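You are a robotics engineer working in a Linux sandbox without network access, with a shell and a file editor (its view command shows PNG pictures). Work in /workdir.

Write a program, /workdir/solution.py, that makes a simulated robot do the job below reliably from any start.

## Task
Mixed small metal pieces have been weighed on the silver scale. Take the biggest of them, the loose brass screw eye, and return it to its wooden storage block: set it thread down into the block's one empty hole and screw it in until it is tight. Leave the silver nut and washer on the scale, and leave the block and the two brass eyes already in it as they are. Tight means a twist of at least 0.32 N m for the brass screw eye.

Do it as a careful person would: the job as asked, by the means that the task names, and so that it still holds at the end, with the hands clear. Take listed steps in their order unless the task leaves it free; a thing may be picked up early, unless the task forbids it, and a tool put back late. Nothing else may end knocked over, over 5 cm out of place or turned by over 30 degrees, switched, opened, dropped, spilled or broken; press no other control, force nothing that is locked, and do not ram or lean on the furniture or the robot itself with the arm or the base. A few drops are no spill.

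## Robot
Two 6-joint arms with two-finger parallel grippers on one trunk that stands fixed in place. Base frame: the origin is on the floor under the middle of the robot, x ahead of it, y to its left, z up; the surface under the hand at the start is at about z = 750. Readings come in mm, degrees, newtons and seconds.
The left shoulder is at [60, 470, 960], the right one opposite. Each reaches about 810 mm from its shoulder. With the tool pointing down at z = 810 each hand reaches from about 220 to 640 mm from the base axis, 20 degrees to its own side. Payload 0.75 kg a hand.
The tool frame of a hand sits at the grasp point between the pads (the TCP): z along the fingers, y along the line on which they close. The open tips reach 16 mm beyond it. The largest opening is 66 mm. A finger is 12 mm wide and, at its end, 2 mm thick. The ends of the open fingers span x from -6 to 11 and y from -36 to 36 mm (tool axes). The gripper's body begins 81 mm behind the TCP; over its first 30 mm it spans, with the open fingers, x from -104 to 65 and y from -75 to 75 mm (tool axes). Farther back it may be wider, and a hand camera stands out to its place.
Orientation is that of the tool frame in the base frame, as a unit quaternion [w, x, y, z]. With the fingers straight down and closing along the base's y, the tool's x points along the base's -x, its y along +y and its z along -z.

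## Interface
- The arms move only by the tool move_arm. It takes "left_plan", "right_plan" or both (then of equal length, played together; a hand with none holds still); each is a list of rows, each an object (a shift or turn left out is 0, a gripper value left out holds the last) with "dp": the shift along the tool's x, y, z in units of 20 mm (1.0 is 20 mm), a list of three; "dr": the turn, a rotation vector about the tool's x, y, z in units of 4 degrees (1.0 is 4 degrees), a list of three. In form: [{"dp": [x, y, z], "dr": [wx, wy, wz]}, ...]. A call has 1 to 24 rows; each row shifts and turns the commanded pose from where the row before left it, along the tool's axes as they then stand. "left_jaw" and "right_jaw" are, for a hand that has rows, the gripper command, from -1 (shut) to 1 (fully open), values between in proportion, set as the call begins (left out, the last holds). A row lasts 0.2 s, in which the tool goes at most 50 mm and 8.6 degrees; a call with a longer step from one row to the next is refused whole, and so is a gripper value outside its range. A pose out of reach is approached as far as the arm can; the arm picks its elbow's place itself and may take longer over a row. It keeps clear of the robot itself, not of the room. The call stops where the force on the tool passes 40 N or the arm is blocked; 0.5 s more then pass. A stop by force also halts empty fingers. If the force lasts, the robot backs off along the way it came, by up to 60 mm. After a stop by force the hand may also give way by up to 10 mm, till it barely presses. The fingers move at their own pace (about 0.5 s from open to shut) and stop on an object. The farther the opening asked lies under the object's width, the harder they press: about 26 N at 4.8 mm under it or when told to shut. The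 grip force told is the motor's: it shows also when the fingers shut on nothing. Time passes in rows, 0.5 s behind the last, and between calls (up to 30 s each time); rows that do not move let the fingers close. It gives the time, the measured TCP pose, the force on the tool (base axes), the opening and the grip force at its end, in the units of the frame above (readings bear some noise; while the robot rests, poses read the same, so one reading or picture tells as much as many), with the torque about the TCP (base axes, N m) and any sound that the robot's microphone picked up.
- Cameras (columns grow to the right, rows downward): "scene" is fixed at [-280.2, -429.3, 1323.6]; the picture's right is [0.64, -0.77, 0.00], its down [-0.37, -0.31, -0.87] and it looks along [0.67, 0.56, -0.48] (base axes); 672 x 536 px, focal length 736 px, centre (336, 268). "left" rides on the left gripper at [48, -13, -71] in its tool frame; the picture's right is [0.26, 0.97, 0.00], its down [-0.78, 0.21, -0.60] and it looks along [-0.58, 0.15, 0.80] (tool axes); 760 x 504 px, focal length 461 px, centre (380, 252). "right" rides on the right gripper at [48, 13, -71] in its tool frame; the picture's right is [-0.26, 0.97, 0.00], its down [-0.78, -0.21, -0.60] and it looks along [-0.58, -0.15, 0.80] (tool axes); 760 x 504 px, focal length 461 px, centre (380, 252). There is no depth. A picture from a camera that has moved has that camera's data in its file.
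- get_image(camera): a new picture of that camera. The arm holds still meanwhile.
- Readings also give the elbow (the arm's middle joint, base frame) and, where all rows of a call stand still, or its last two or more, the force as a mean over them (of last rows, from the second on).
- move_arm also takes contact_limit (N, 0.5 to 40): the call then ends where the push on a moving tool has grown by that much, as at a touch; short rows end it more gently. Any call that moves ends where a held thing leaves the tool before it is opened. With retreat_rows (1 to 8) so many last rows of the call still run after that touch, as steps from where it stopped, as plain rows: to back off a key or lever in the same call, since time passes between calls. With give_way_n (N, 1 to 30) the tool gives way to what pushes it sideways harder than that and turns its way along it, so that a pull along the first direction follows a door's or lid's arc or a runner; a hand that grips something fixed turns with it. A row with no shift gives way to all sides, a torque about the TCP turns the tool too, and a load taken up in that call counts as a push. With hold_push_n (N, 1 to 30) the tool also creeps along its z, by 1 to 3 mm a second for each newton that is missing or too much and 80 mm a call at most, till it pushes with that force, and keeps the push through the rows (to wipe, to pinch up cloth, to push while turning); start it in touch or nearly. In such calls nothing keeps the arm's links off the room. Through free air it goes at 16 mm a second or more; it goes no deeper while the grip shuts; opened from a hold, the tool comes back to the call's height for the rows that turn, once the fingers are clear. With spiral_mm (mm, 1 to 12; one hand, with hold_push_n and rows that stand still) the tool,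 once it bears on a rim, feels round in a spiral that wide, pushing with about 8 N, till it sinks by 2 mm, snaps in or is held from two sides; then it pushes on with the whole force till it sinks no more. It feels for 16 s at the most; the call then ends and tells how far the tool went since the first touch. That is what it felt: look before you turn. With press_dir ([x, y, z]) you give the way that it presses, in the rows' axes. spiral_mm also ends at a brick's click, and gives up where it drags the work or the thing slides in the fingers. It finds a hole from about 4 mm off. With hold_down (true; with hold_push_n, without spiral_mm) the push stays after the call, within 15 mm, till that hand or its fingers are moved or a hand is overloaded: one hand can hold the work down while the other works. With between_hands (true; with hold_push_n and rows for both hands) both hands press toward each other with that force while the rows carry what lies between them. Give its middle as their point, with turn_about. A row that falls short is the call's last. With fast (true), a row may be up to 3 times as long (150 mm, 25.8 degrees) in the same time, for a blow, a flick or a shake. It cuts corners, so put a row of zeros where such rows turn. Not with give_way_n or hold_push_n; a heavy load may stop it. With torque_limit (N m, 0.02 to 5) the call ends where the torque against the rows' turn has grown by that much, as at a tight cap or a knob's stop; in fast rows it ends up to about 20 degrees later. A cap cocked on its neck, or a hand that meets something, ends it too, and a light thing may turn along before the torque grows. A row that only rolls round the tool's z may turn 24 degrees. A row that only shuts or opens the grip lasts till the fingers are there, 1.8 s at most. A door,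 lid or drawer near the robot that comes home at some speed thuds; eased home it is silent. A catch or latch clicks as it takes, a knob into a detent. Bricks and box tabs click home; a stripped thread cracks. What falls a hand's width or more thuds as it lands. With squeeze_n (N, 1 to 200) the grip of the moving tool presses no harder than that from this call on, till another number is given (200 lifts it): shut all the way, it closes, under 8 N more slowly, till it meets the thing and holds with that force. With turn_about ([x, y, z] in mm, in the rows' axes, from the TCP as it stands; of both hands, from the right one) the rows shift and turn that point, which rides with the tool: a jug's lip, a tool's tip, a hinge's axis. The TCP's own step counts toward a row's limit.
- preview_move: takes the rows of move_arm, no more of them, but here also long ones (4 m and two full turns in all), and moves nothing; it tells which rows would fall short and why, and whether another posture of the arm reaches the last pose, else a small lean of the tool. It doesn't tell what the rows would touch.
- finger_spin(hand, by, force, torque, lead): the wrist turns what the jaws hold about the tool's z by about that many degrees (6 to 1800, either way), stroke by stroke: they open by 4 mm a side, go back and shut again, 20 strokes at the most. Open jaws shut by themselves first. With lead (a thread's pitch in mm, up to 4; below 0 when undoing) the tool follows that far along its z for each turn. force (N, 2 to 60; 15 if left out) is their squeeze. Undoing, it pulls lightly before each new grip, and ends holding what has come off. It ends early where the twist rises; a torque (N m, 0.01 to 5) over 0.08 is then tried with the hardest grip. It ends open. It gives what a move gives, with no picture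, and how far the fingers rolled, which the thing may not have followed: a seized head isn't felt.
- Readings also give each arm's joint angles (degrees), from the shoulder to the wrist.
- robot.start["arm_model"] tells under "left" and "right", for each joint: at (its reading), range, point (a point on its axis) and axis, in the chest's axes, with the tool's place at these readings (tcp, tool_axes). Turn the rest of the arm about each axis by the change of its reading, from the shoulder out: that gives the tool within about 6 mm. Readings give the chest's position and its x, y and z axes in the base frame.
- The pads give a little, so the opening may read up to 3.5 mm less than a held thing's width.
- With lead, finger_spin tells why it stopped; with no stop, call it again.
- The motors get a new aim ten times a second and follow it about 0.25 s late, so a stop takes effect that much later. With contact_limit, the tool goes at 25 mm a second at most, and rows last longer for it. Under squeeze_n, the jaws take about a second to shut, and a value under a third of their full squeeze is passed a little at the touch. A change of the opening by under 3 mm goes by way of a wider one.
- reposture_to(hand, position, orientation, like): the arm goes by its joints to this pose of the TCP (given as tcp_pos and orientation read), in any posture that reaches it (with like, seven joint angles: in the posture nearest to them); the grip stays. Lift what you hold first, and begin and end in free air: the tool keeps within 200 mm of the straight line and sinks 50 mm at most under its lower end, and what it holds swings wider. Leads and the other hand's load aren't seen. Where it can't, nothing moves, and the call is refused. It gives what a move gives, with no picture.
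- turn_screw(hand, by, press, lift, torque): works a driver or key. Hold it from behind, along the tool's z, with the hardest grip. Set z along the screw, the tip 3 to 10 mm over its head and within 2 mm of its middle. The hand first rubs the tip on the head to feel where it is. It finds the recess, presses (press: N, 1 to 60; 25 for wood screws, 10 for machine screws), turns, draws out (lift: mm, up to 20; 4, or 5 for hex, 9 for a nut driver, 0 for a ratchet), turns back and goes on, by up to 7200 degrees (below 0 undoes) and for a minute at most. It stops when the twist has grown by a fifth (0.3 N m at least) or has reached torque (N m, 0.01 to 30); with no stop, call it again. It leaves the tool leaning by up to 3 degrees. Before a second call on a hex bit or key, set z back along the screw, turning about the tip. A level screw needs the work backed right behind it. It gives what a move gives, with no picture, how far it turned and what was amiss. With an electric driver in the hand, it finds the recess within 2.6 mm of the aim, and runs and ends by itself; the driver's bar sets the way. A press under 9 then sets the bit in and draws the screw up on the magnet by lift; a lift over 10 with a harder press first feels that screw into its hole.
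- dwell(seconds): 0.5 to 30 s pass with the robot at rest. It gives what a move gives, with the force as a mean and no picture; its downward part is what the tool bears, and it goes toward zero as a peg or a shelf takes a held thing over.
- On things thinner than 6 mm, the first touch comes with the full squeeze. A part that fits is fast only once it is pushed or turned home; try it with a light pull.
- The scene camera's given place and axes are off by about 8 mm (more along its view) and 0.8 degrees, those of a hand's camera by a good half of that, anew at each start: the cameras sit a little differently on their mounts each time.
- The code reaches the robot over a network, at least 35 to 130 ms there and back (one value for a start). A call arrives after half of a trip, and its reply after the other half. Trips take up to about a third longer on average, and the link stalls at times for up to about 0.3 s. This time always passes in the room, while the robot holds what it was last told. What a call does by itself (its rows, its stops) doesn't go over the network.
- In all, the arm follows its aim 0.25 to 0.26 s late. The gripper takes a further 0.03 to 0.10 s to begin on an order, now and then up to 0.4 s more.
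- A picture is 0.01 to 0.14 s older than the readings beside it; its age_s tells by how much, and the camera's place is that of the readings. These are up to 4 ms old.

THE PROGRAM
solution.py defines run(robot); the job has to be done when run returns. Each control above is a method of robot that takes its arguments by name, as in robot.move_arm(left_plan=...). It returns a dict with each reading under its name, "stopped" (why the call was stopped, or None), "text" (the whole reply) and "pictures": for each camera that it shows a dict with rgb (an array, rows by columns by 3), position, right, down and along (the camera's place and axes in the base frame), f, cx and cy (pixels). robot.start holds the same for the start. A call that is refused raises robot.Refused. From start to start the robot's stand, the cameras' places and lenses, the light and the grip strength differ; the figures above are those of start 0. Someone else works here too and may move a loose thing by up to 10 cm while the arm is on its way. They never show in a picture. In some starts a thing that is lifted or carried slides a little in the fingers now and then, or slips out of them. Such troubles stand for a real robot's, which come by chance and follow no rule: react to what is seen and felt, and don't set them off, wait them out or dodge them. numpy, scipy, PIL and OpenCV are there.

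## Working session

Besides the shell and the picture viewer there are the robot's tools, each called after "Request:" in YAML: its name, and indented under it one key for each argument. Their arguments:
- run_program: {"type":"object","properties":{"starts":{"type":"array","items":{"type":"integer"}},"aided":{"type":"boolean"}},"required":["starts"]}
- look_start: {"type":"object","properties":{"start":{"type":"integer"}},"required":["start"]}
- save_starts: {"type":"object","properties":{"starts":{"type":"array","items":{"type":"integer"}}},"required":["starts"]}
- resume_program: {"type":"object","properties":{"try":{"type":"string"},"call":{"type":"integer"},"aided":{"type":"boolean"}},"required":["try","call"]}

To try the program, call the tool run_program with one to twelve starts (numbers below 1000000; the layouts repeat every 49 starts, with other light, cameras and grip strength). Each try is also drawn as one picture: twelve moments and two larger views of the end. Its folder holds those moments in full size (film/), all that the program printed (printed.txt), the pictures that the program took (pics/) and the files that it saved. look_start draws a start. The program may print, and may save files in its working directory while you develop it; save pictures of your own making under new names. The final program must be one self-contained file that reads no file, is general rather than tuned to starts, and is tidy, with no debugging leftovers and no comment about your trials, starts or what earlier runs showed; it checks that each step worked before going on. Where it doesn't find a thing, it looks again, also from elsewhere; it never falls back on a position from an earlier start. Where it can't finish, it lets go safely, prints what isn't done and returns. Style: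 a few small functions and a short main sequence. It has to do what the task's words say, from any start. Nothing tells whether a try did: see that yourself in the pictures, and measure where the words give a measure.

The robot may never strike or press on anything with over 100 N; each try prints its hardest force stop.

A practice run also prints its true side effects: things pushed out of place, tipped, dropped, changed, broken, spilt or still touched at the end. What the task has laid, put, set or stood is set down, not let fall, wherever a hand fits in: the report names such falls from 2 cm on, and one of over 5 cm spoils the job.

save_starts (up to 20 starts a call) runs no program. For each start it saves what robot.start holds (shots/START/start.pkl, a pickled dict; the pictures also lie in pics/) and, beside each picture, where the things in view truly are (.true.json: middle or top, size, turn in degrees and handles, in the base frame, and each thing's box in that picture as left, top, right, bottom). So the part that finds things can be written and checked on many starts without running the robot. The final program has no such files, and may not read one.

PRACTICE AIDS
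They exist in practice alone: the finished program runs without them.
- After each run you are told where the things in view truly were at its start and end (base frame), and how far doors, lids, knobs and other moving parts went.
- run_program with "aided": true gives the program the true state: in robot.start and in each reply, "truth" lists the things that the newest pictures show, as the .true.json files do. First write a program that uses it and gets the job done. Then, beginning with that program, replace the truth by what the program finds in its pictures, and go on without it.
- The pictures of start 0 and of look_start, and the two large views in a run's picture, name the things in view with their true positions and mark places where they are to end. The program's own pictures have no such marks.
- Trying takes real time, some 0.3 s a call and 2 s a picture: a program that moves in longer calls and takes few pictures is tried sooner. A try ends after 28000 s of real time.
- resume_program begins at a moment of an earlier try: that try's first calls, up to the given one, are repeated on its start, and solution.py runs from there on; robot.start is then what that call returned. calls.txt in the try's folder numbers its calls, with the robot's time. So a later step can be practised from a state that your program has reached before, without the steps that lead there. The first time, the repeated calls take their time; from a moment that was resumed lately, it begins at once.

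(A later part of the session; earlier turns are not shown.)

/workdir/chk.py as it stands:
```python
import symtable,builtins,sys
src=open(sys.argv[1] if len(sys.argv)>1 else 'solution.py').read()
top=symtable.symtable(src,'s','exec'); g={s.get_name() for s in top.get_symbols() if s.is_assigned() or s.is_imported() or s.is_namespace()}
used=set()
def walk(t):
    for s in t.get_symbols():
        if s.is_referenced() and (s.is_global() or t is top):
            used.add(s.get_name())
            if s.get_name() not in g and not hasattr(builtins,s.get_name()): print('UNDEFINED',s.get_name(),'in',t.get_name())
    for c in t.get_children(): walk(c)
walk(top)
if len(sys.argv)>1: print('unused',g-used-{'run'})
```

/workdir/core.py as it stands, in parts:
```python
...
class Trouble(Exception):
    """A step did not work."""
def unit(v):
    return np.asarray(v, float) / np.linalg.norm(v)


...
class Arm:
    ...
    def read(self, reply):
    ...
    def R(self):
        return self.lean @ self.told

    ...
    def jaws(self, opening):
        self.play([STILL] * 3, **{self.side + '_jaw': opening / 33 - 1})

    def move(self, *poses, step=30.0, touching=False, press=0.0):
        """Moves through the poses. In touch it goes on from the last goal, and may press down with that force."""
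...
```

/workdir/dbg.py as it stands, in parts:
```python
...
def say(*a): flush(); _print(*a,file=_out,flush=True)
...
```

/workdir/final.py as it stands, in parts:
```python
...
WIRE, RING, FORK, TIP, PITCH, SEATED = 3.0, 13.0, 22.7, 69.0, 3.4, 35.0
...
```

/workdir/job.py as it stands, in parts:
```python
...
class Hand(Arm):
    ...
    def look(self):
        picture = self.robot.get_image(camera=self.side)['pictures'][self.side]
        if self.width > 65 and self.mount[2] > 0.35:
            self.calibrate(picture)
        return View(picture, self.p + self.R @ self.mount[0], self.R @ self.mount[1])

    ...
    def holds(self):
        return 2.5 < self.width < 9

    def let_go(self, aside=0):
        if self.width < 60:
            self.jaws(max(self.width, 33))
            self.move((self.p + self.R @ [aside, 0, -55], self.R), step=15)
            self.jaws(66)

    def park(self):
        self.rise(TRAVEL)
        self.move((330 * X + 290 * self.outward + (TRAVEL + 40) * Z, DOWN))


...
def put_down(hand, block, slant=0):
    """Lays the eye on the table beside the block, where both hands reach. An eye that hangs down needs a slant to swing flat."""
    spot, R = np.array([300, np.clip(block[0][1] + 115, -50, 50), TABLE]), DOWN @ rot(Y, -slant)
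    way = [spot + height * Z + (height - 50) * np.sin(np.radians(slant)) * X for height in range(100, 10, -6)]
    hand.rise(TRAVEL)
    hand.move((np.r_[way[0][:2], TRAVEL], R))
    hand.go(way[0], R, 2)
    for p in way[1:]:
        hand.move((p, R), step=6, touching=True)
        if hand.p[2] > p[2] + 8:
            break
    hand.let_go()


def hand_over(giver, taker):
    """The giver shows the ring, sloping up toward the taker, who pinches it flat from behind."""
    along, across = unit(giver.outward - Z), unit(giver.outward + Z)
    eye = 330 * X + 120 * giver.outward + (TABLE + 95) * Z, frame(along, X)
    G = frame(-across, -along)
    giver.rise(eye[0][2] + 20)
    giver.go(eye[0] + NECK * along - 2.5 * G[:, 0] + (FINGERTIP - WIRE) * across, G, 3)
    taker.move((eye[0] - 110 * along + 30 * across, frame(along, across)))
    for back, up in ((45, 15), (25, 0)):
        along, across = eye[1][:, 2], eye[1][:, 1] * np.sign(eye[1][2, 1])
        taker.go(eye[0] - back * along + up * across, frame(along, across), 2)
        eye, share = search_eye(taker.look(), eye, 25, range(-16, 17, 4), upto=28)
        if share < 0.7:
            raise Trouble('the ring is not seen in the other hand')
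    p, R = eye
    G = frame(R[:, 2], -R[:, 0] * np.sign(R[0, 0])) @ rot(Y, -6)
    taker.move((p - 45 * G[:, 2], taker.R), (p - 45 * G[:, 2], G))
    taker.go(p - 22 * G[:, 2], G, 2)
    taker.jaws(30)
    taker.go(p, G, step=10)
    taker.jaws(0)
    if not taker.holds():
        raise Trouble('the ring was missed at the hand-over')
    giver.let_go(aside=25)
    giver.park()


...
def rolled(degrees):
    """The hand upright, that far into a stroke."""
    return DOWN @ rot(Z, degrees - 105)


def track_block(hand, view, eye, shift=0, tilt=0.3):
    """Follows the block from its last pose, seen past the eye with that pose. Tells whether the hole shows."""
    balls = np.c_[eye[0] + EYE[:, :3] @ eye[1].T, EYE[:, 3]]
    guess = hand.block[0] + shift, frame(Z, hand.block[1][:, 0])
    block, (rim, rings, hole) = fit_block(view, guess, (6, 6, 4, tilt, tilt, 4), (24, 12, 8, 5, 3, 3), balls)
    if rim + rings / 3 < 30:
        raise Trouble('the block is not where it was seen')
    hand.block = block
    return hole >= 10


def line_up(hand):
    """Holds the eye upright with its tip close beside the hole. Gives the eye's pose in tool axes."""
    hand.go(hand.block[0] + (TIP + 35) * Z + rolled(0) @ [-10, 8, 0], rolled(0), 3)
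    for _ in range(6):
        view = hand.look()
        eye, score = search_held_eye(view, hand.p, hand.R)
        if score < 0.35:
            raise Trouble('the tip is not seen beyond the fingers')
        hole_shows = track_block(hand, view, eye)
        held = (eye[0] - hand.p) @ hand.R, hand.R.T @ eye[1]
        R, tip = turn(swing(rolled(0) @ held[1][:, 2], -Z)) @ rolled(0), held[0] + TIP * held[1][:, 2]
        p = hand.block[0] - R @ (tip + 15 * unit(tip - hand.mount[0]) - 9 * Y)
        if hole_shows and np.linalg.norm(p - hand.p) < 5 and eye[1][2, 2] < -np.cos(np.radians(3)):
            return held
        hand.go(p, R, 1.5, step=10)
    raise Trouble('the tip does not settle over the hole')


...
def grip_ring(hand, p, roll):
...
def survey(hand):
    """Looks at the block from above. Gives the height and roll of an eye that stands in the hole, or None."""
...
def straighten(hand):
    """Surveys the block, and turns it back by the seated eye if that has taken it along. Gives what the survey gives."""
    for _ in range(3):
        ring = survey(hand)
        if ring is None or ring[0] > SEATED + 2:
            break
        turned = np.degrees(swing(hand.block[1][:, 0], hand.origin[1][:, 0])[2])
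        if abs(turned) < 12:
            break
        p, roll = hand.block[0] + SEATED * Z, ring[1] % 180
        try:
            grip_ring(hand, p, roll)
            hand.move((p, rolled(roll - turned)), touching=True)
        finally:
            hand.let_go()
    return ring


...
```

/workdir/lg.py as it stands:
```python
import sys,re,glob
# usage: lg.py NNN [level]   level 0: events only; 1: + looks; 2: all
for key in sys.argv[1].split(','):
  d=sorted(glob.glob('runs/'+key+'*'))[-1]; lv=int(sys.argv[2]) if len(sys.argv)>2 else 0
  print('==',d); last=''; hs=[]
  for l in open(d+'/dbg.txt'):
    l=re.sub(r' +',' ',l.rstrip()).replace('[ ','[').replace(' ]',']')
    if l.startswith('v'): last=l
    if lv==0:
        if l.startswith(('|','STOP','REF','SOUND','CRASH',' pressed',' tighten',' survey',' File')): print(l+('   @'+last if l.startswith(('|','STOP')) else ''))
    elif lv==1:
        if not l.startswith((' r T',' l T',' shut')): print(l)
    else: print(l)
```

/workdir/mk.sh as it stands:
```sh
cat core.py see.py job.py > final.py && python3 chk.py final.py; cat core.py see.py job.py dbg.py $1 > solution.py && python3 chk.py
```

```bash
cd /workdir && python3 - <<'E'
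s=open('job.py').read()
def sub(a,b,new):
    global s
    i=s.index(a); j=s.index(b,i); s=s[:i]+new+s[j:]
def rep(a,b):
    global s
    assert s.count(a)==1,(a,s.count(a)); s=s.replace(a,b)
sub("    def let_go(","    def park(",'''    def let_go(self, way=None):
        """Opens a little, draws back that way or along the fingers, and opens fully."""
        if self.width < 60:
            self.jaws(max(self.width, 33))
            try:
                self.move((self.p + 55 * unit(-self.R[:, 2] if way is None else way), self.R), step=15)
            finally:
                self.jaws(66)

''')
rep("giver.let_go(aside=25)","giver.let_go(Z + 0.4 * giver.outward)")
rep("""            break
    hand.let_go()
""","""            break
    hand.let_go(Z)
""")
rep("np.array([300, np.clip","np.array([310, np.clip")
rep("if rim + rings / 3 < 30:","if rim + rings / 3 + hole < 30:")
rep("""    for _ in range(6):
        view = hand.look()""","""    for leeway in range(6):
        view = hand.look()""")
rep("if score < 0.35:","if score < 0.35 or not hand.holds():")
rep("""        if hole_shows and np.linalg.norm(p - hand.p) < 5 and eye[1][2, 2] < -np.cos(np.radians(3)):
""","""        upright = -eye[1][2, 2] > np.cos(np.radians(3 + 0.6 * leeway))
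        if hole_shows and upright and np.linalg.norm(p - hand.p) < 5 + 0.6 * leeway:
""")
rep("if abs(turned) < 12:","if abs(turned) < 15:")
rep("hand.move((p, rolled(roll - turned)), touching=True)","hand.move((p + Z, rolled(roll - turned)), touching=True)")
open('job.py','w').write(s)
E
cat > exp17.py <<'E'
_run2=run
exec(open('/dev/null').read())
def once(name,before,times=1,skip=0):
    f=globals()[name]; n=[0]
    def g(*a,**k):
        n[0]+=1
        if skip<n[0]<=skip+times: say('|INJECT',name); before(*a)
        return f(*a,**k)
    globals()[name]=g
def run(robot):
    y=[t for t in robot.start['truth'] if 'block' in t['name']][0]['centre'][1]
    def fail(*a): raise Trouble('injected')
    if y>-140:
        f=screw_in
        def g(hand,*a):
            r=f(hand,*a); ring=survey(hand); p=hand.block[0]+SEATED*Z
            grip_ring(hand,p,ring[1]); hand.move((p+Z,rolled(ring[1]+28)),touching=True); hand.let_go(); say('|INJECT turn'); return r
        globals()['screw_in']=g
    elif y<-220:
        once('touch_down',fail,3); once('inspect',fail,1,18)
    _run2(robot)
E
sed -i '2d' exp17.py; sh mk.sh exp17.py
```

```text
unused set()
```

Request:
run_program:
  starts: [17,27,28]
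  aided: true

```text
start 17: the program ran to its end; ended at 1000 s after 613 calls; force stops 0; side effects: none; picture: runs/032_start17/film.png
truly, at the start (base frame, mm): test block middle [310.0, -180.0, 772.0], turned -90.0 degrees; brass screw eye middle [310.0, -240.0, 804.0], turned -90.0 degrees; brass screw eye middle [310.0, -180.0, 804.0], turned -90.0 degrees; parts scale tare button middle [244.0, 105.0, 769.0], slid to -0.0 (shut 0.0, open 2.0); brass screw eye middle [330.0, 141.0, 771.0], turned -95.0 degrees; parts scale middle [330.0, 160.0, 759.0], turned -90.0 degrees; washer middle [290.0, 215.0, 769.0], turned -90.0 degrees; nut middle [390.0, 200.0, 772.0], turned -90.0 degrees; screw eye middle [646.0, -116.0, 793.0], turned -74.0 degrees
truly, at the end (base frame, mm): test block middle [309.0, -182.0, 772.0], turned -94.0 degrees; brass screw eye middle [305.0, -242.0, 804.0], turned -94.0 degrees; brass screw eye middle [309.0, -182.0, 804.0], turned -94.0 degrees; washer middle [290.0, 215.0, 769.0], turned -90.0 degrees; nut middle [390.0, 200.0, 772.0], turned -90.0 degrees; brass screw eye middle [314.0, -123.0, 804.0], turned -3.0 degrees; parts scale middle [330.0, 160.0, 759.0], turned -90.0 degrees; parts scale tare button middle [244.0, 105.0, 769.0], slid to -0.0 (shut 0.0, open 2.0); clamp tray middle [512.0, 360.0, 766.0], turned -90.0 degrees; eye tray middle [512.0, 515.0, 766.0], turned -90.0 degrees; screw eye middle [646.0, -116.0, 793.0], turned -74.0 degrees; capture button middle [525.0, -620.0, 784.0], slid to -0.0 (shut 0.0, open 2.0)
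truly, parts that move: parts scale tare button slides from 0 (shut) to 2 (open) mm: -0 at the start, -0 to -0 on the way, -0 at the end; clamp lever turns from 0 (shut) to 27 (open) degrees: -0 at the start, -0 to -0 on the way, -0 at the end; clamp lever turns from 0 (shut) to 27 (open) degrees: -0 at the start, -0 to -0 on the way, -0 at the end; clamp lever turns from 0 (shut) to 27 (open) degrees: -0 at the start, -0 to -0 on the way, -0 at the end; clamp lever turns from 0 (shut) to 27 (open) degrees: -0 at the start, -0 to -0 on the way, -0 at the end; capture button slides from 0 (shut) to 2 (open) mm: -0 at the start, -0 to -0 on the way, -0 at the end

start 27: the program ran to its end; ended at 826 s after 458 calls; force stops 0; side effects: none; picture: runs/032_start27/film.png
truly, at the start (base frame, mm): test block middle [310.0, -230.0, 772.0], turned -90.0 degrees; brass screw eye middle [330.0, 91.0, 771.0], turned -95.0 degrees; parts scale middle [330.0, 110.0, 759.0], turned -90.0 degrees; parts scale tare button middle [244.0, 55.0, 769.0], slid to -0.0 (shut 0.0, open 2.0); nut middle [390.0, 150.0, 772.0], turned -90.0 degrees; washer middle [290.0, 165.0, 769.0], turned -90.0 degrees; brass screw eye middle [310.0, -290.0, 804.0], turned -90.0 degrees; brass screw eye middle [310.0, -230.0, 804.0], turned -90.0 degrees; spring clamp middle [647.0, -60.0, 796.0], turned 60.0 degrees; clamp lever middle [662.0, -67.0, 796.0], turned to -0.0 degrees (shut 0.0, open 27.0); screw eye middle [646.0, -167.0, 793.0], turned -75.0 degrees; clamp tray middle [512.0, 310.0, 766.0], turned -90.0 degrees; foam pad middle [685.0, -92.0, 770.0]; screw eye middle [725.0, -57.0, 793.0], turned -109.0 degrees
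truly, at the end (base frame, mm): test block middle [305.0, -228.0, 772.0], turned -94.0 degrees; brass screw eye middle [301.0, -288.0, 804.0], turned -94.0 degrees; brass screw eye middle [305.0, -228.0, 804.0], turned -94.0 degrees; brass screw eye middle [309.0, -168.0, 804.0], turned 25.0 degrees; washer middle [290.0, 165.0, 769.0], turned -90.0 degrees; nut middle [390.0, 150.0, 772.0], turned -90.0 degrees; parts scale middle [330.0, 110.0, 759.0], turned -90.0 degrees; clamp tray middle [512.0, 310.0, 766.0], turned -90.0 degrees; parts scale tare button middle [244.0, 55.0, 769.0], slid to -0.0 (shut 0.0, open 2.0); eye tray middle [512.0, 465.0, 766.0], turned -90.0 degrees; screw eye middle [646.0, -167.0, 793.0], turned -75.0 degrees; clamp lever middle [709.0, -182.0, 796.0], turned to -0.0 degrees (shut 0.0, open 27.0); spring clamp middle [647.0, -60.0, 796.0], turned 60.0 degrees; spring clamp middle [708.0, -166.0, 796.0], turned 1.0 degrees; clamp lever middle [662.0, -67.0, 796.0], turned to -0.0 degrees (shut 0.0, open 27.0)
truly, parts that move: parts scale tare button slides from 0 (shut) to 2 (open) mm: -0 at the start, -0 to -0 on the way, -0 at the end; clamp lever turns from 0 (shut) to 27 (open) degrees: -0 at the start, -0 to -0 on the way, -0 at the end; clamp lever turns from 0 (shut) to 27 (open) degrees: -0 at the start, -0 to -0 on the way, -0 at the end; clamp lever turns from 0 (shut) to 27 (open) degrees: -0 at the start, -0 to -0 on the way, -0 at the end

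start 28: the program ran to its end; ended at 628 s after 349 calls; force stops 0; side effects: none; picture: runs/032_start28/film.png
truly, at the start (base frame, mm): test block middle [310.0, -180.0, 772.0], turned -90.0 degrees; brass screw eye middle [330.0, 141.0, 771.0], turned -95.0 degrees; parts scale tare button middle [244.0, 105.0, 769.0], slid to -0.0 (shut 0.0, open 2.0); parts scale middle [330.0, 160.0, 759.0], turned -90.0 degrees; brass screw eye middle [310.0, -240.0, 804.0], turned -90.0 degrees; nut middle [390.0, 200.0, 772.0], turned -90.0 degrees; brass screw eye middle [310.0, -180.0, 804.0], turned -90.0 degrees; washer middle [290.0, 215.0, 769.0], turned -90.0 degrees; spring clamp middle [647.0, -10.0, 796.0], turned 60.0 degrees; clamp lever middle [662.0, -17.0, 796.0], turned to -0.0 degrees (shut 0.0, open 27.0); screw eye middle [646.0, -117.0, 793.0], turned -75.0 degrees; clamp tray middle [512.0, 360.0, 766.0], turned -90.0 degrees; foam pad middle [685.0, -42.0, 770.0]; screw eye middle [725.0, -7.0, 793.0], turned -109.0 degrees; spring clamp middle [708.0, -116.0, 796.0], turned 1.0 degrees
truly, at the end (base frame, mm): test block middle [303.0, -180.0, 772.0], turned -95.0 degrees; brass screw eye middle [298.0, -239.0, 804.0], turned -95.0 degrees; brass screw eye middle [303.0, -180.0, 804.0], turned -95.0 degrees; washer middle [290.0, 215.0, 769.0], turned -90.0 degrees; nut middle [390.0, 200.0, 772.0], turned -90.0 degrees; brass screw eye middle [308.0, -120.0, 804.0], turned 15.0 degrees; parts scale middle [330.0, 160.0, 759.0], turned -90.0 degrees; clamp tray middle [512.0, 360.0, 766.0], turned -90.0 degrees; parts scale tare button middle [244.0, 105.0, 769.0], slid to -0.0 (shut 0.0, open 2.0); eye tray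 middle [512.0, 515.0, 766.0], turned -90.0 degrees; screw eye middle [646.0, -117.0, 793.0], turned -75.0 degrees
truly, parts that move: parts scale tare button slides from 0 (shut) to 2 (open) mm: -0 at the start, -0 to -0 on the way, -0 at the end; clamp lever turns from 0 (shut) to 27 (open) degrees: -0 at the start, -0 to -0 on the way, -0 at the end; clamp lever turns from 0 (shut) to 27 (open) degrees: -0 at the start, -0 to -0 on the way, -0 at the end; capture button slides from 0 (shut) to 2 (open) mm: -0 at the start, -0 to -0 on the way, -0 at the end; clamp lever turns from 0 (shut) to 27 (open) degrees: -0 at the start, -0 to -0 on the way, -0 at the end
```

```bash
cd /workdir && cat > sm.sh <<'E'
python3 lg.py $(ls runs | grep ^$1 | paste -sd,) | grep -v -E "survey None|tighten|screwed in" | sed -E 's/(pressed \[[^]]*\] \[P[0-9]+ F[0-9]+)[^]]*\]( [^ ]+){6}( [^ ]+ [^ ]+ [^ ]+).*(( [^ ]+){9})$/\1]\3 ..\4/; s/\[P14[^]]*\]//; s/\/F[0-9]+w[0-9.]+//g; s/ w [0-9.]+ m [0-9.]+//' | cut -c1-170
E
sh sm.sh 032; python3 lg.py 032_start27 2 | sed -n '/INJECT/,$p' | grep -E "^v| r T|survey" | cut -c1-130
```

```text
== runs/032_start17
 pressed  [P26 F25] 24 24 39 .. 25 29 32 31 29 33 35 34 47
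 pressed  [P27 F29 dz0.4 q-55 w5.4] 13 20 21 37 58 70 70 82 84
| Attempt 1 broke off: the block is not found.   @v41 r [442. -145. 925.] B[309,-182,772]y-94.0t0 E[314,-123,804]y-3.0t0
| Attempt 2 broke off: the block is not found.   @v47 r [441. -147. 922.] B[309,-182,772]y-94.0t0 E[314,-123,804]y-3.0t0
| Attempt 3 broke off: the block is not found.   @v53 r [442. -148. 925.] B[309,-182,772]y-94.0t0 E[314,-123,804]y-3.0t0
| Attempt 4 broke off: the block is not found.   @v59 r [442. -145. 925.] B[309,-182,772]y-94.0t0 E[314,-123,804]y-3.0t0
| Attempt 5 broke off: the block is not found.   @v65 r [442. -146. 923.] B[309,-182,772]y-94.0t0 E[314,-123,804]y-3.0t0
| Attempt 6 broke off: the block is not found.   @v71 r [443. -146. 925.] B[309,-182,772]y-94.0t0 E[314,-123,804]y-3.0t0
| Attempt 7 broke off: the block is not found.   @v77 r [442. -146. 924.] B[309,-182,772]y-94.0t0 E[314,-123,804]y-3.0t0
| Attempt 8 broke off: the block is not found.   @v83 r [442. -145. 925.] B[309,-182,772]y-94.0t0 E[314,-123,804]y-3.0t0
| Attempt 9 broke off: the block is not found.   @v89 r [442. -146. 924.] B[309,-182,772]y-94.0t0 E[314,-123,804]y-3.0t0
| Attempt 10 broke off: the block is not found.   @v95 r [443. -146. 925.] B[309,-182,772]y-94.0t0 E[314,-123,804]y-3.0t0
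| Attempt 11 broke off: the block is not found.   @v101 r [443. -146. 926.] B[309,-182,772]y-94.0t0 E[314,-123,804]y-3.0t0
| Attempt 12 broke off: the block is not found.   @v107 r [442. -145. 925.] B[309,-182,772]y-94.0t0 E[314,-123,804]y-3.0t0
| Not done: the eye is not screwed tight into the block.   @v107 r [442. -145. 925.] B[309,-182,772]y-94.0t0 E[314,-123,804]y-3.0t0
== runs/032_start27
|INJECT touch_down   @v13 r [302. -179. 884.] B[310,-230,772]y-90.0t0 E[302,-180,855]y16.0t1
| Attempt 1 broke off: injected.   @v13 r [302. -179. 884.] B[310,-230,772]y-90.0t0 E[302,-180,855]y16.0t1
|INJECT touch_down   @v16 r [298. -178. 888.] B[310,-230,772]y-90.0t0 E[297,-180,852]y16.0t2
| Attempt 2 broke off: injected.   @v16 r [298. -178. 888.] B[310,-230,772]y-90.0t0 E[297,-180,852]y16.0t2
|INJECT touch_down   @v19 r [299. -178. 887.] B[310,-230,772]y-90.0t0 E[298,-180,851]y16.0t2
| Attempt 3 broke off: injected.   @v19 r [299. -178. 887.] B[310,-230,772]y-90.0t0 E[298,-180,851]y16.0t2
|INJECT inspect   @v62 r [296. -168. 855.] B[307,-229,772]y-93.0t0 E[310,-169,808]y17.0t0
| Attempt 4 broke off: injected.   @v62 r [296. -168. 855.] B[307,-229,772]y-93.0t0 E[310,-169,808]y17.0t0
 survey (34.69, 0.09)
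 pressed  [P26 F34] 28 24 23 .. 35 30 32 38 44 58 69 81 80
 survey (33.59, -8.61)
== runs/032_start28
 pressed  [P25 F33] 29 30 23 .. 37 37 37 40 36 36 43 43 52
 pressed  [P18 F30 dz3.5 q-55 w5.6] 40 47 58 64 79 80 72 72 79 100
 survey (32.77, 19.11)
 survey (32.91, 4.88)
v14 r [276. -196. 937.] w 5.3 m 0.18 B[310,-230,772]y-90.0t0 E[276,-201,911]y-89.0t11
v15 r [294. -157. 897.] w 2.6 m 0.18 B[310,-230,772]y-90.0t0 E[299,-172,865]y16.0t19
v16 r [298. -178. 888.] w 2.6 m 0.18 B[310,-230,772]y-90.0t0 E[297,-180,852]y16.0t2
v17 r [276. -197. 936.] w 2.6 m 0.18 B[310,-230,772]y-90.0t0 E[269,-203,905]y-90.0t18
v18 r [296. -156. 898.] w 2.6 m 0.18 B[310,-230,772]y-90.0t0 E[301,-171,866]y16.0t19
v19 r [299. -178. 887.] w 2.6 m 0.18 B[310,-230,772]y-90.0t0 E[298,-180,851]y16.0t2
 r T [335.2 -50. 844.] err [1.5 -1.6 0.3] [-0.1 0.1 -0.2] F [2. 4. 6.] tz -0.32 w 2.6 q6 99
 r T [331.8 -50. 838.] err [1.4 -1.9 -0.6] [-0.2 0.1 -0.2] F [1. 2. 5.] tz -0.26 w 2.6 q6 100
 r T [328.4 -50. 832.] err [1.8 -1.7 -0.3] [-0.1 0.1 -0.3] F [2. 4. 5.] tz -0.35 w 2.6 q6 101
 r T [324.9 -50. 826.] err [2. -1.2 0.1] [-0.2 0.1 -0.2] F [2. 4. 6.] tz -0.26 w 2.6 q6 102
 r T [321.5 -50. 820.] err [1.3 -2.2 0.] [-0.1 0.1 -0.2] F [1. 2. 5.] tz -0.27 w 2.6 q6 104
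 r T [318. -50. 814.] err [3.9 -0.8 5.2] [0.1 -0.5 0.] F [1. 4. 10.] tz -0.31 w 2.6 q6 105
 r T [314.6 -50. 808.] err [3.9 1.9 9.5] [0.5 -0.8 0.3] F [1. 5. 13.] tz -0.31 w 2.5 q6 106
v20 r [276. -199. 937.] w 65.3 m 0.18 B[310,-230,772]y-90.0t0 E[320,-74,753]y156.0t90
v21 r [276. -199. 937.] w 65.3 m 0.18 B[310,-230,772]y-90.0t0 E[320,-74,753]y156.0t90
 survey None
v22 l [364. 126. 1029.] w 65.9 m 0.25 B[310,-230,772]y-90.0t0 E[320,-74,753]y156.0t90
v23 l [347. 51. 968.] w 65.9 m 0.25 B[310,-230,772]y-90.0t0 E[320,-74,753]y156.0t90
v24 l [361. 273. 972.] w 65.9 m 0.25 B[310,-230,772]y-90.0t0 E[320,-74,753]y156.0t90
v25 l [278. 136. 933.] w 65.9 m 0.25 B[310,-230,772]y-90.0t0 E[320,-74,753]y156.0t90
v26 l [447. 133. 931.] w 65.9 m 0.25 B[310,-230,772]y-90.0t0 E[320,-74,753]y156.0t90
v27 r [367. -129. 1030.] w 65.3 m 0.18 B[310,-230,772]y-90.0t0 E[320,-74,753]y156.0t90
v28 r [279. -85. 862.] w 65.3 m 0.18 B[310,-230,772]y-90.0t0 E[320,-74,753]y156.0t90
v29 r [288. -83. 812.] w 65.3 m 0.18 B[310,-230,772]y-90.0t0 E[320,-74,753]y156.0t90
v30 r [306. -76. 785.] w 65.3 m 0.18 B[310,-230,772]y-90.0t0 E[320,-74,753]y156.0t90
 r T [330.5 -66.1 763.3] err [0.6 -0.2 3.9] [0.3 -0.1 -0.2] F [-6. -8. 10.] tz 0.05 w 20.3 q6 34
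 r T [331.1 -66.3 767.2] err [-0.3 0.2 0.1] [0. 0. 0.] F [1. 2. 3.] tz 0.05 w 20.0 q6 34
 r T [310. -50. 844.] err [0.5 -0.1 0.7] [-0. -0.1 0.] F [3. 5. 5.] tz -0.02 w 4.9 q6 58
 r T [310. -50. 838.] err [0.5 -0.3 0.] [0.1 -0.1 0.] F [3. 5. 6.] tz -0.05 w 4.9 q6 58
 r T [310. -50. 832.] err [0.5 -0.6 1.1] [0.1 -0.2 -0.1] F [2. 5. 6.] tz 0.01 w 4.9 q6 58
 r T [310. -50. 826.] err [0.5 -0.6 0.8] [0.1 -0.2 -0.1] F [3. 5. 7.] tz -0.06 w 4.9 q6 58
 r T [310. -50. 820.] err [0.2 -1.1 0.9] [0.1 -0.2 -0.1] F [2. 4. 5.] tz -0.02 w 4.9 q6 58
 r T [310. -50. 814.] err [0.8 -0.6 0.5] [0.1 -0.2 -0.1] F [3. 3. 5.] tz 0.0 w 4.9 q6 58
 r T [310. -50. 808.] err [0.7 -1. 0.5] [0.1 -0.2 -0.1] F [2. 5. 6.] tz 0.01 w 4.9 q6 58
 r T [310. -50. 802.] err [0.8 -1.1 0.7] [-0. -0.1 -0.2] F [1. 4. 5.] tz -0.01 w 4.9 q6 58
 r T [310. -50. 796.] err [1.1 -0.4 0.5] [0.1 -0.2 -0.2] F [2. 4. 5.] tz -0.01 w 4.9 q6 58
 r T [310. -50. 790.] err [0.7 -1.1 0.4] [0.1 -0.2 -0.2] F [2. 5. 5.] tz 0.0 w 4.9 q6 58
 r T [310. -50. 784.] err [0.9 -0.9 -0.1] [0.1 -0.2 -0.2] F [2. 4. 5.] tz -0.01 w 4.9 q6 58
 r T [310. -50. 778.] err [1.1 -0.9 0.3] [0.1 -0.2 -0.2] F [3. 5. 6.] tz 0.01 w 4.9 q6 58
 r T [310. -50. 772.] err [0.1 -2.2 -0.7] [-0.5 0.2 -0.2] F [-7. -9. 3.] tz 0.02 w 4.9 q6 58
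 r T [310. -50. 766.] err [0.5 -1.6 1.1] [-0.3 0. -0.1] F [-7. -10. 7.] tz 0.08 w 4.9 q6 58
v31 l [364. 126. 1030.] w 65.9 m 0.25 B[310,-230,772]y-90.0t0 E[299,-55,753]y176.0t90
v32 l [469. 271. 942.] w 65.9 m 0.25 B[310,-230,772]y-90.0t0 E[299,-55,753]y176.0t90
v33 l [350. 51. 968.] w 65.9 m 0.25 B[310,-230,772]y-90.0t0 E[299,-55,753]y176.0t90
v34 l [250. -43. 862.] w 65.9 m 0.25 B[310,-230,772]y-90.0t0 E[299,-55,753]y176.0t90
v35 l [263. -48. 808.] w 65.9 m 0.25 B[310,-230,772]y-90.0t0 E[299,-55,753]y176.0t90
v36 l [286. -49. 784.] w 65.9 m 0.25 B[310,-230,772]y-90.0t0 E[299,-55,753]y176.0t90
v37 r [331. 97. 887.] w 66.0 m 0.18 B[310,-230,772]y-90.0t0 E[322,135,823]y-90.0t48
v38 r [325. 99. 856.] w 66.0 m 0.18 B[310,-230,772]y-90.0t0 E[321,135,823]y-90.0t48
v39 r [269. -195. 934.] w 5.1 m 0.18 B[310,-230,772]y-90.0t0 E[269,-200,911]y-89.0t6
v40 r [293. -156. 898.] w 5.1 m 0.18 B[310,-230,772]y-90.0t0 E[297,-164,871]y16.0t11
v41 r [297. -171. 876.] w 5.1 m 0.18 B[310,-230,772]y-90.0t0 E[298,-175,848]y16.0t1
v42 r [300. -177. 881.] w 5.1 m 0.18 B[310,-230,772]y-90.0t0 E[301,-179,853]y16.0t1
 r T [309.7 -170.8 874.2] err [-1.3 -0.7 -1.5] [-0.4 0.3 -0.1] F [-6. -8. 1.] tz 0.02 w 5.1 q6 -69
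 r T [310.6 -168.9 872.4] err [-0.8 -0.5 -0.] [-0.3 -0. 0.] F [-9. -12. 1.] tz 0.03 w 5.1 q6 -69
 r T [310.5 -168.5 870.6] err [-0.9 -0.5 -0.5] [-0.3 0.1 -0.1] F [-6. -7. 2.] tz 0.09 w 5.1 q6 -69
 r T [310.6 -167.5 868.8] err [-0.7 -1.1 -0.6] [-0.3 0.1 -0.1] F [-5. -6. 4.] tz 0.11 w 5.1 q6 -69
 r T [310.4 -166.2 867.] err [1. -0.5 -0.3] [-0.2 -0. -0.2] F [-5. -7. 0.] tz 0.14 w 5.1 q6 -69
 r T [309.1 -165.7 865.2] err [2.7 -0.5 1.4] [-0.1 -0.2 -0.5] F [7. 2. 10.] tz 0.1 w 5.0 q6 -68
 r T [307.6 -165.5 863.4] err [4.1 -0.4 3.2] [-0. -0.4 -0.5] F [10. 2. 14.] tz 0.1 w 5.0 q6 -68
 r T [308.4 -166.2 863.2] err [-1.1 0.3 1.4] [0.2 0.1 0.3] F [-9. -12. 1.] tz 0.03 w 5.0 q6 45
 r T [308.4 -166.2 865.8] err [-1.2 0.2 -0.9] [0. 0.3 0.2] F [-1. -1. -12.] tz 0.11 w 5.0 q6 45
v43 r [307. -166. 865.] w 5.0 m 0.18 B[311,-229,773]y-90.0t0 E[311,-169,837]y-74.0t0
 r T [311.4 -161.2 871.8] err [-1.2 -1.9 -3.6] [-0.2 0.3 -0.2] F [-9. -13. -4.] tz 0.03 w 5.1 q6 46
v44 r [310. -163. 868.] w 5.1 m 0.18 B[312,-224,775]y-92.0t1 E[314,-166,841]y-75.0t1
 r T [308.4 -166.2 865.8] err [-0.1 -0.1 -1.] [-0.1 -0.1 0.] F [9. 14. -4.] tz -0.02 w 5.0 q6 46
 r T [309.4 -164.9 864.9] err [-0.5 -0.3 -2.6] [-0.3 0.1 0.] F [-10. -13. -3.] tz 0.12 w 5.0 q6 134
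v45 r [300. -168. 888.] w 46.6 m 0.18 B[312,-230,772]y-91.0t0 E[314,-170,836]y-164.0t0
 r T [309.6 -165.9 859.2] err [-0.2 -0.7 0.4] [-0. -0. 0.3] F [0. -1. 8.] tz 0.11 w 5.0 q6 124
v46 r [299. -168. 884.] w 45.9 m 0.18 B[311,-230,772]y-91.0t0 E[312,-170,835]y16.0t0
 r T [308.7 -165.9 857.7] err [0.7 0.1 -0.2] [-0.1 -0.1 -0.2] F [2. 2. 6.] tz -0.01 w 4.9 q6 125
v47 r [297. -169. 882.] w 45.9 m 0.18 B[310,-229,772]y-91.0t0 E[312,-169,833]y-164.0t0
 r T [308.6 -165.7 855.9] err [0.3 -0.3 -0.4] [-0.1 -0.1 -0.] F [-1. -3. 8.] tz -0.01 w 5.1 q6 125
v48 r [296. -168. 880.] w 45.6 m 0.18 B[310,-229,772]y-91.0t0 E[311,-169,831]y16.0t0
 r T [308.3 -165.7 854.2] err [0.8 0. -0.3] [0. -0.2 0.1] F [-4. -5. 7.] tz 0.07 w 5.1 q6 125
v49 r [296. -169. 877.] w 45.8 m 0.18 B[310,-229,772]y-92.0t0 E[311,-169,830]y-164.0t0
 r T [308.5 -165.4 852.5] err [-0.8 0.1 -0.3] [-0. -0. -0.4] F [-2. -4. 5.] tz -0.03 w 4.9 q6 125
v50 r [296. -166. 876.] w 45.6 m 0.18 B[309,-229,772]y-92.0t0 E[310,-169,828]y16.0t0
 r T [307.9 -165.6 851.] err [-0.1 -0.2 -0.1] [-0.2 -0.1 -0.1] F [-2. -2. 7.] tz 0.03 w 4.7 q6 125
v51 r [297. -168. 876.] w 45.6 m 0.18 B[308,-229,772]y-92.0t0 E[310,-169,826]y-164.0t0
 r T [308. -165.3 849.2] err [1.2 0.7 0.7] [0.2 -0.1 -0.3] F [-2. -2. 7.] tz -0.02 w 5.3 q6 125
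v52 r [298. -168. 874.] w 46.2 m 0.18 B[309,-227,772]y-92.0t0 E[311,-167,824]y16.0t0
 r T [308.6 -164.6 847.6] err [-0.9 -0.6 0.] [-0. 0.1 -0.3] F [-3. -3. 7.] tz -0.01 w 5.2 q6 125
v53 r [298. -166. 872.] w 45.7 m 0.18 B[308,-228,772]y-92.0t0 E[310,-168,823]y-164.0t0
 r T [307.8 -164.9 846.] err [-0.8 -0.4 0.2] [-0. -0. 0.4] F [2. 5. 12.] tz 0.16 w 5.1 q6 125
v54 r [296. -168. 870.] w 45.7 m 0.18 B[307,-228,772]y-92.0t0 E[309,-168,821]y16.0t0
 r T [307.4 -165. 844.1] err [0.2 0.8 0.8] [0.2 -0. 0.2] F [-4. -2. 5.] tz 0.03 w 4.9 q6 125
v55 r [296. -166. 869.] w 45.7 m 0.18 B[307,-227,772]y-92.0t0 E[310,-167,819]y-164.0t0
 r T [307.8 -164.8 842.7] err [-1.3 0.8 -0.1] [0.1 0.1 0.5] F [-3. -1. 6.] tz 0.04 w 5.3 q6 124
v56 r [296. -167. 866.] w 46.0 m 0.18 B[306,-228,772]y-92.0t0 E[309,-168,818]y16.0t0
 r T [307.5 -165.1 840.7] err [-0.2 0.1 -0.] [-0. -0. 0.2] F [-5. -4. 6.] tz 0.02 w 5.1 q6 125
v57 r [297. -166. 866.] w 45.9 m 0.18 B[307,-228,772]y-93.0t0 E[310,-168,816]y-164.0t0
 r T [307.7 -165.1 839.2] err [-0.1 0.4 -0.2] [0.1 -0.1 0.2] F [-4. -1. 6.] tz 0.04 w 5.1 q6 125
v58 r [296. -168. 864.] w 45.5 m 0.18 B[307,-228,772]y-93.0t0 E[310,-169,814]y16.0t0
 r T [308.1 -165.3 837.3] err [0.5 -0.3 -0.1] [-0.1 -0.1 -0.] F [-1. -1. 5.] tz -0.02 w 5.2 q6 125
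v59 r [297. -167. 863.] w 45.8 m 0.18 B[307,-229,772]y-94.0t0 E[311,-169,813]y-164.0t0
 r T [308.5 -165.6 835.9] err [-1. -0.3 0.1] [-0.1 0.2 0.1] F [-3. -4. 7.] tz 0.02 w 5.1 q6 124
v60 r [296. -168. 860.] w 45.9 m 0.18 B[306,-229,772]y-93.0t0 E[310,-169,811]y16.0t0
 r T [308. -165.6 834.] err [-0.4 0.3 0.1] [0.1 -0.3 -0.] F [-2. -1. 7.] tz -0.04 w 5.2 q6 125
v61 r [298. -169. 859.] w 46.3 m 0.18 B[307,-229,772]y-93.0t0 E[310,-169,809]y-164.0t0
 r T [308.2 -165.5 832.4] err [-0.4 0.4 -0.8] [0.2 -0.3 0.4] F [-2. 1. 8.] tz 0.12 w 5.2 q6 125
v62 r [296. -168. 855.] w 46.5 m 0.18 B[307,-229,772]y-93.0t0 E[310,-169,808]y17.0t0
 r T [308.2 -165.4 830.7] err [0.2 0.4 0.1] [0.1 -0.1 0.2] F [-0. 2. 10.] tz 0.06 w 5.1 q6 124
v63 r [271. -195. 932.] w 66.0 m 0.18 B[307,-228,772]y-93.0t0 E[311,-168,806]y-164.0t0
v64 r [271. -195. 932.] w 66.0 m 0.18 B[307,-228,772]y-93.0t0 E[311,-168,806]y-164.0t0
 survey (34.69, 0.09)
 r T [306.9 -164.3 811.9] err [-0.1 -0.9 1.6] [-0. -0.2 -0.3] F [-7. -7. -6.] tz -0.05 w 5.1 q6 125
v65 r [268. -193. 934.] w 65.9 m 0.18 B[305,-228,772]y-94.0t0 E[309,-168,804]y25.0t0
v66 r [268. -193. 934.] w 65.9 m 0.18 B[305,-228,772]y-94.0t0 E[309,-168,804]y25.0t0
 survey (33.59, -8.61)
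```

```bash
cd /workdir && ls && wc -l core.py see.py job.py && cat core.py
```

```text
a1.py
a10.py
a2.py
a3.py
a4.py
a5.py
a6.py
a7.py
a8.py
a9.py
an12.py
anlog.py
base.py
chk.py
core.py
dbg.py
exp13.py
exp14.py
exp15.py
exp16.py
exp17.py
final.py
fing.pkl
fing.py
job.py
job_old.py
kin.py
last.sh
ld.py
lg.py
mk.sh
mont.py
old
pics
pk.py
pre.py
reach.py
rect.py
res.py
res2.py
runs
see.py
see_old.py
shots
sm.sh
solution.py
start0
t1.py
tab.py
v
vis.py
  175 core.py
  265 see.py
  404 job.py
  844 total
from itertools import product

import cv2
import numpy as np
from scipy.ndimage import gaussian_filter1d, map_coordinates
from scipy.optimize import least_squares
from scipy.spatial.transform import Rotation

X, Y, Z = np.eye(3)
DOWN = np.diag([-1.0, 1.0, -1.0])
JOINTS = [0, 1, 3, 4, 5, 6]
PLAY = np.radians([0.14, 1.1, 0.35, 0.1, 0.1, 0.1])
STIFFNESS = np.array([43, 265, 227, 10.4, 37, 10.4]) * 1000
STILL = {'dp': [0, 0, 0]}


class Trouble(Exception):
    """A step did not work."""


def unit(v):
    return np.asarray(v, float) / np.linalg.norm(v)


def turn(vector):
    return Rotation.from_rotvec(vector).as_matrix()


def rot(axis, degrees):
    return turn(unit(axis) * np.radians(degrees))


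def rotvec(R):
    return Rotation.from_matrix(R).as_rotvec()


def swing(a, b):
    """The shortest turn from direction a to direction b, as a rotation vector."""
    axis = np.cross(a, b)
    return axis / max(np.linalg.norm(axis), 1e-9) * np.arctan2(np.linalg.norm(axis), np.dot(a, b))


def frame(z, x):
    z = unit(z)
    x = unit(x - z * np.dot(x, z))
    return np.column_stack([x, np.cross(z, x), z])


def rows_between(a, b):
    (p0, R0), (p1, R1) = a, b
    spin = rotvec(R0.T @ R1)
    n = int(max(np.linalg.norm(p1 - p0) / 45, np.degrees(np.linalg.norm(spin)) / 8.4)) + 1
    return [{'dp': ((R0 @ turn(spin * i / n)).T @ (p1 - p0) / n / 20).tolist(),
             'dr': (np.degrees(spin) / n / 4).tolist()} for i in range(n)]


class Arm:
    """One arm. Its aims lead the soft joints by their play and by the sag that it has seen so far."""

    def __init__(self, robot, side):
        self.robot, self.side = robot, side
        model, chest = robot.start['arm_model'][side], np.array(robot.start['chest position'])
        self.home = np.radians(model['at'])[JOINTS]
        self.limits = np.radians(model['range'])[JOINTS]
        self.pivots, self.axes = np.array(model['point'])[JOINTS] + chest, np.array(model['axis'])[JOINTS]
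        self.tool = model['tcp'] + chest, Rotation.from_matrix(np.transpose(model['tool_axes'])).as_matrix()
        self.sag, self.slack, self.lean = np.zeros(6), PLAY, np.eye(3)
        self.read(robot.start)
        self.aim, self.goal, self.press = (self.p, self.R), self.q, 0.0

    def forward(self, q):
        R, t, pivots, axes = np.eye(3), np.zeros(3), [], []
        for pivot, axis, step in zip(self.pivots, self.axes, turn(self.axes * (q - self.home)[:, None])):
            pivots.append(R @ pivot + t)
            axes.append(R @ axis)
            t, R = t + R @ (pivot - step @ pivot), R @ step
        p = R @ self.tool[0] + t
        return p, R @ self.tool[1], np.vstack([np.cross(axes, p - np.array(pivots)).T, 200 * np.transpose(axes)])

    def inverse(self, p, R, q):
        """Joint angles near q for a pose, or None."""
        for _ in range(40):
            p0, R0, J = self.forward(q)
            miss = np.r_[p - p0, 200 * rotvec(R @ R0.T)]
            if np.linalg.norm(miss) < 0.01:
                return q
            step = np.linalg.solve(J.T @ J + 4 * np.eye(6), J.T @ miss)
            q = q + step * min(1, 0.3 / np.abs(step).max())
        return None

    def read(self, reply):
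        self.reply, get = reply, lambda name: np.array(reply[f'{self.side}_{name}'], float)
        self.p, self.told = get('tcp_pos'), Rotation.from_quat(np.roll(get('orientation'), -1)).as_matrix()
        angles = np.radians(get('joint angles'))[JOINTS]
        self.q = self.inverse(self.p, self.told, angles)
        if self.q is None:
            self.q = angles
        self.force, self.torque, self.width = get('wrist_force'), get('wrist_torque'), float(get('gripper_width'))

    @property
    def R(self):
        return self.lean @ self.told

    def route(self, q, p, R, step=30.0):
        """Joint angles along a straight way from q to a pose, rolling the way that the wrist can; None if out of reach."""
        (p0, R0, _), R = self.forward(q), self.lean.T @ R
        bend = swing(R0[:, 2], R[:, 2])
        roll = rotvec((turn(bend) @ R0).T @ R)[2]
        for roll in (roll, roll - 2 * np.pi * np.sign(roll)):
            n = int(max(np.linalg.norm(p - p0) / step, np.degrees(np.hypot(np.linalg.norm(bend), roll)) / 7.6)) + 1
            path = [q]
            for k in np.arange(1, n + 1) / n:
                near = self.inverse(p0 + (p - p0) * k, turn(bend * k) @ R0 @ turn(Z * roll * k), path[-1])
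                if near is None or np.any(near < self.limits[:, 0] + 0.02) or np.any(near > self.limits[:, 1] - 0.02):
                    break
                path.append(near)
            else:
                return path[1:]
        return None

    def play(self, rows, **options):
        for i in range(0, len(rows), 24):
            try:
                reply = self.robot.move_arm(**{self.side + '_plan': rows[i:i + 24]}, **options)
            except self.robot.Refused as refusal:
                reply = {**self.reply, 'stopped': str(refusal)}
            self.read(reply)
            if reply['stopped']:
                self.halt(reply['stopped'])

    def halt(self, reason):
        self.aim, self.goal, self.press = self.forward(self.q + self.sag)[:2], self.q, 0.0
        raise Trouble(reason)

    def jaws(self, opening):
        self.play([STILL] * 3, **{self.side + '_jaw': opening / 33 - 1})

    def move(self, *poses, step=30.0, touching=False, press=0.0):
        """Moves through the poses. In touch it goes on from the last goal, and may press down with that force."""
        path = [self.goal if touching else self.q]
        for p, R in poses:
            way = self.route(path[-1], p, R, step)
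            if way is None:
                raise Trouble(f'the {self.side} hand cannot reach {np.round(p)}')
            path += way
        path, self.goal = np.array(path), path[-1]
        ways = np.sign(np.diff(path, axis=0)) * (np.ptp(path, axis=0) > np.radians(0.06))
        loads = np.linspace(self.press, press, len(path))[:, None] * self.forward(self.goal)[2][2] / STIFFNESS
        rows, self.press = [], press
        for q in path + self.sag + np.vstack([ways[0], ways]) * self.slack - loads:
            aim = self.forward(q)[:2]
            rows += rows_between(self.aim, aim)
            self.aim = aim
        self.play(rows + [STILL])
        if np.linalg.norm(self.p - p) > 40:
            self.halt(f'the {self.side} hand fell short of {np.round(p)}')
        if not touching:
            miss = np.clip(self.goal - self.q, -0.03, 0.03)
            self.sag += 0.5 * miss
            self.slack = np.clip(self.slack + 0.2 * miss * ways[-1], 0.3 * PLAY, 2 * PLAY)

    def go(self, p, R, within=1.0, step=30.0):
        for _ in range(4):
            self.move((p, R), step=step)
            if max(np.linalg.norm(self.p - p), 100 * np.linalg.norm(rotvec(self.R @ R.T))) < within:
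                break

    def rest(self, press):
        """Takes the lead off the joints, so that the hand stays where it has got to."""
        self.goal = self.q
        self.move((self.p, self.R), touching=True, press=press)

    def rise(self, z):
        if self.p[2] < z - 5:
            self.move((np.r_[self.p[:2], z], self.R))
```

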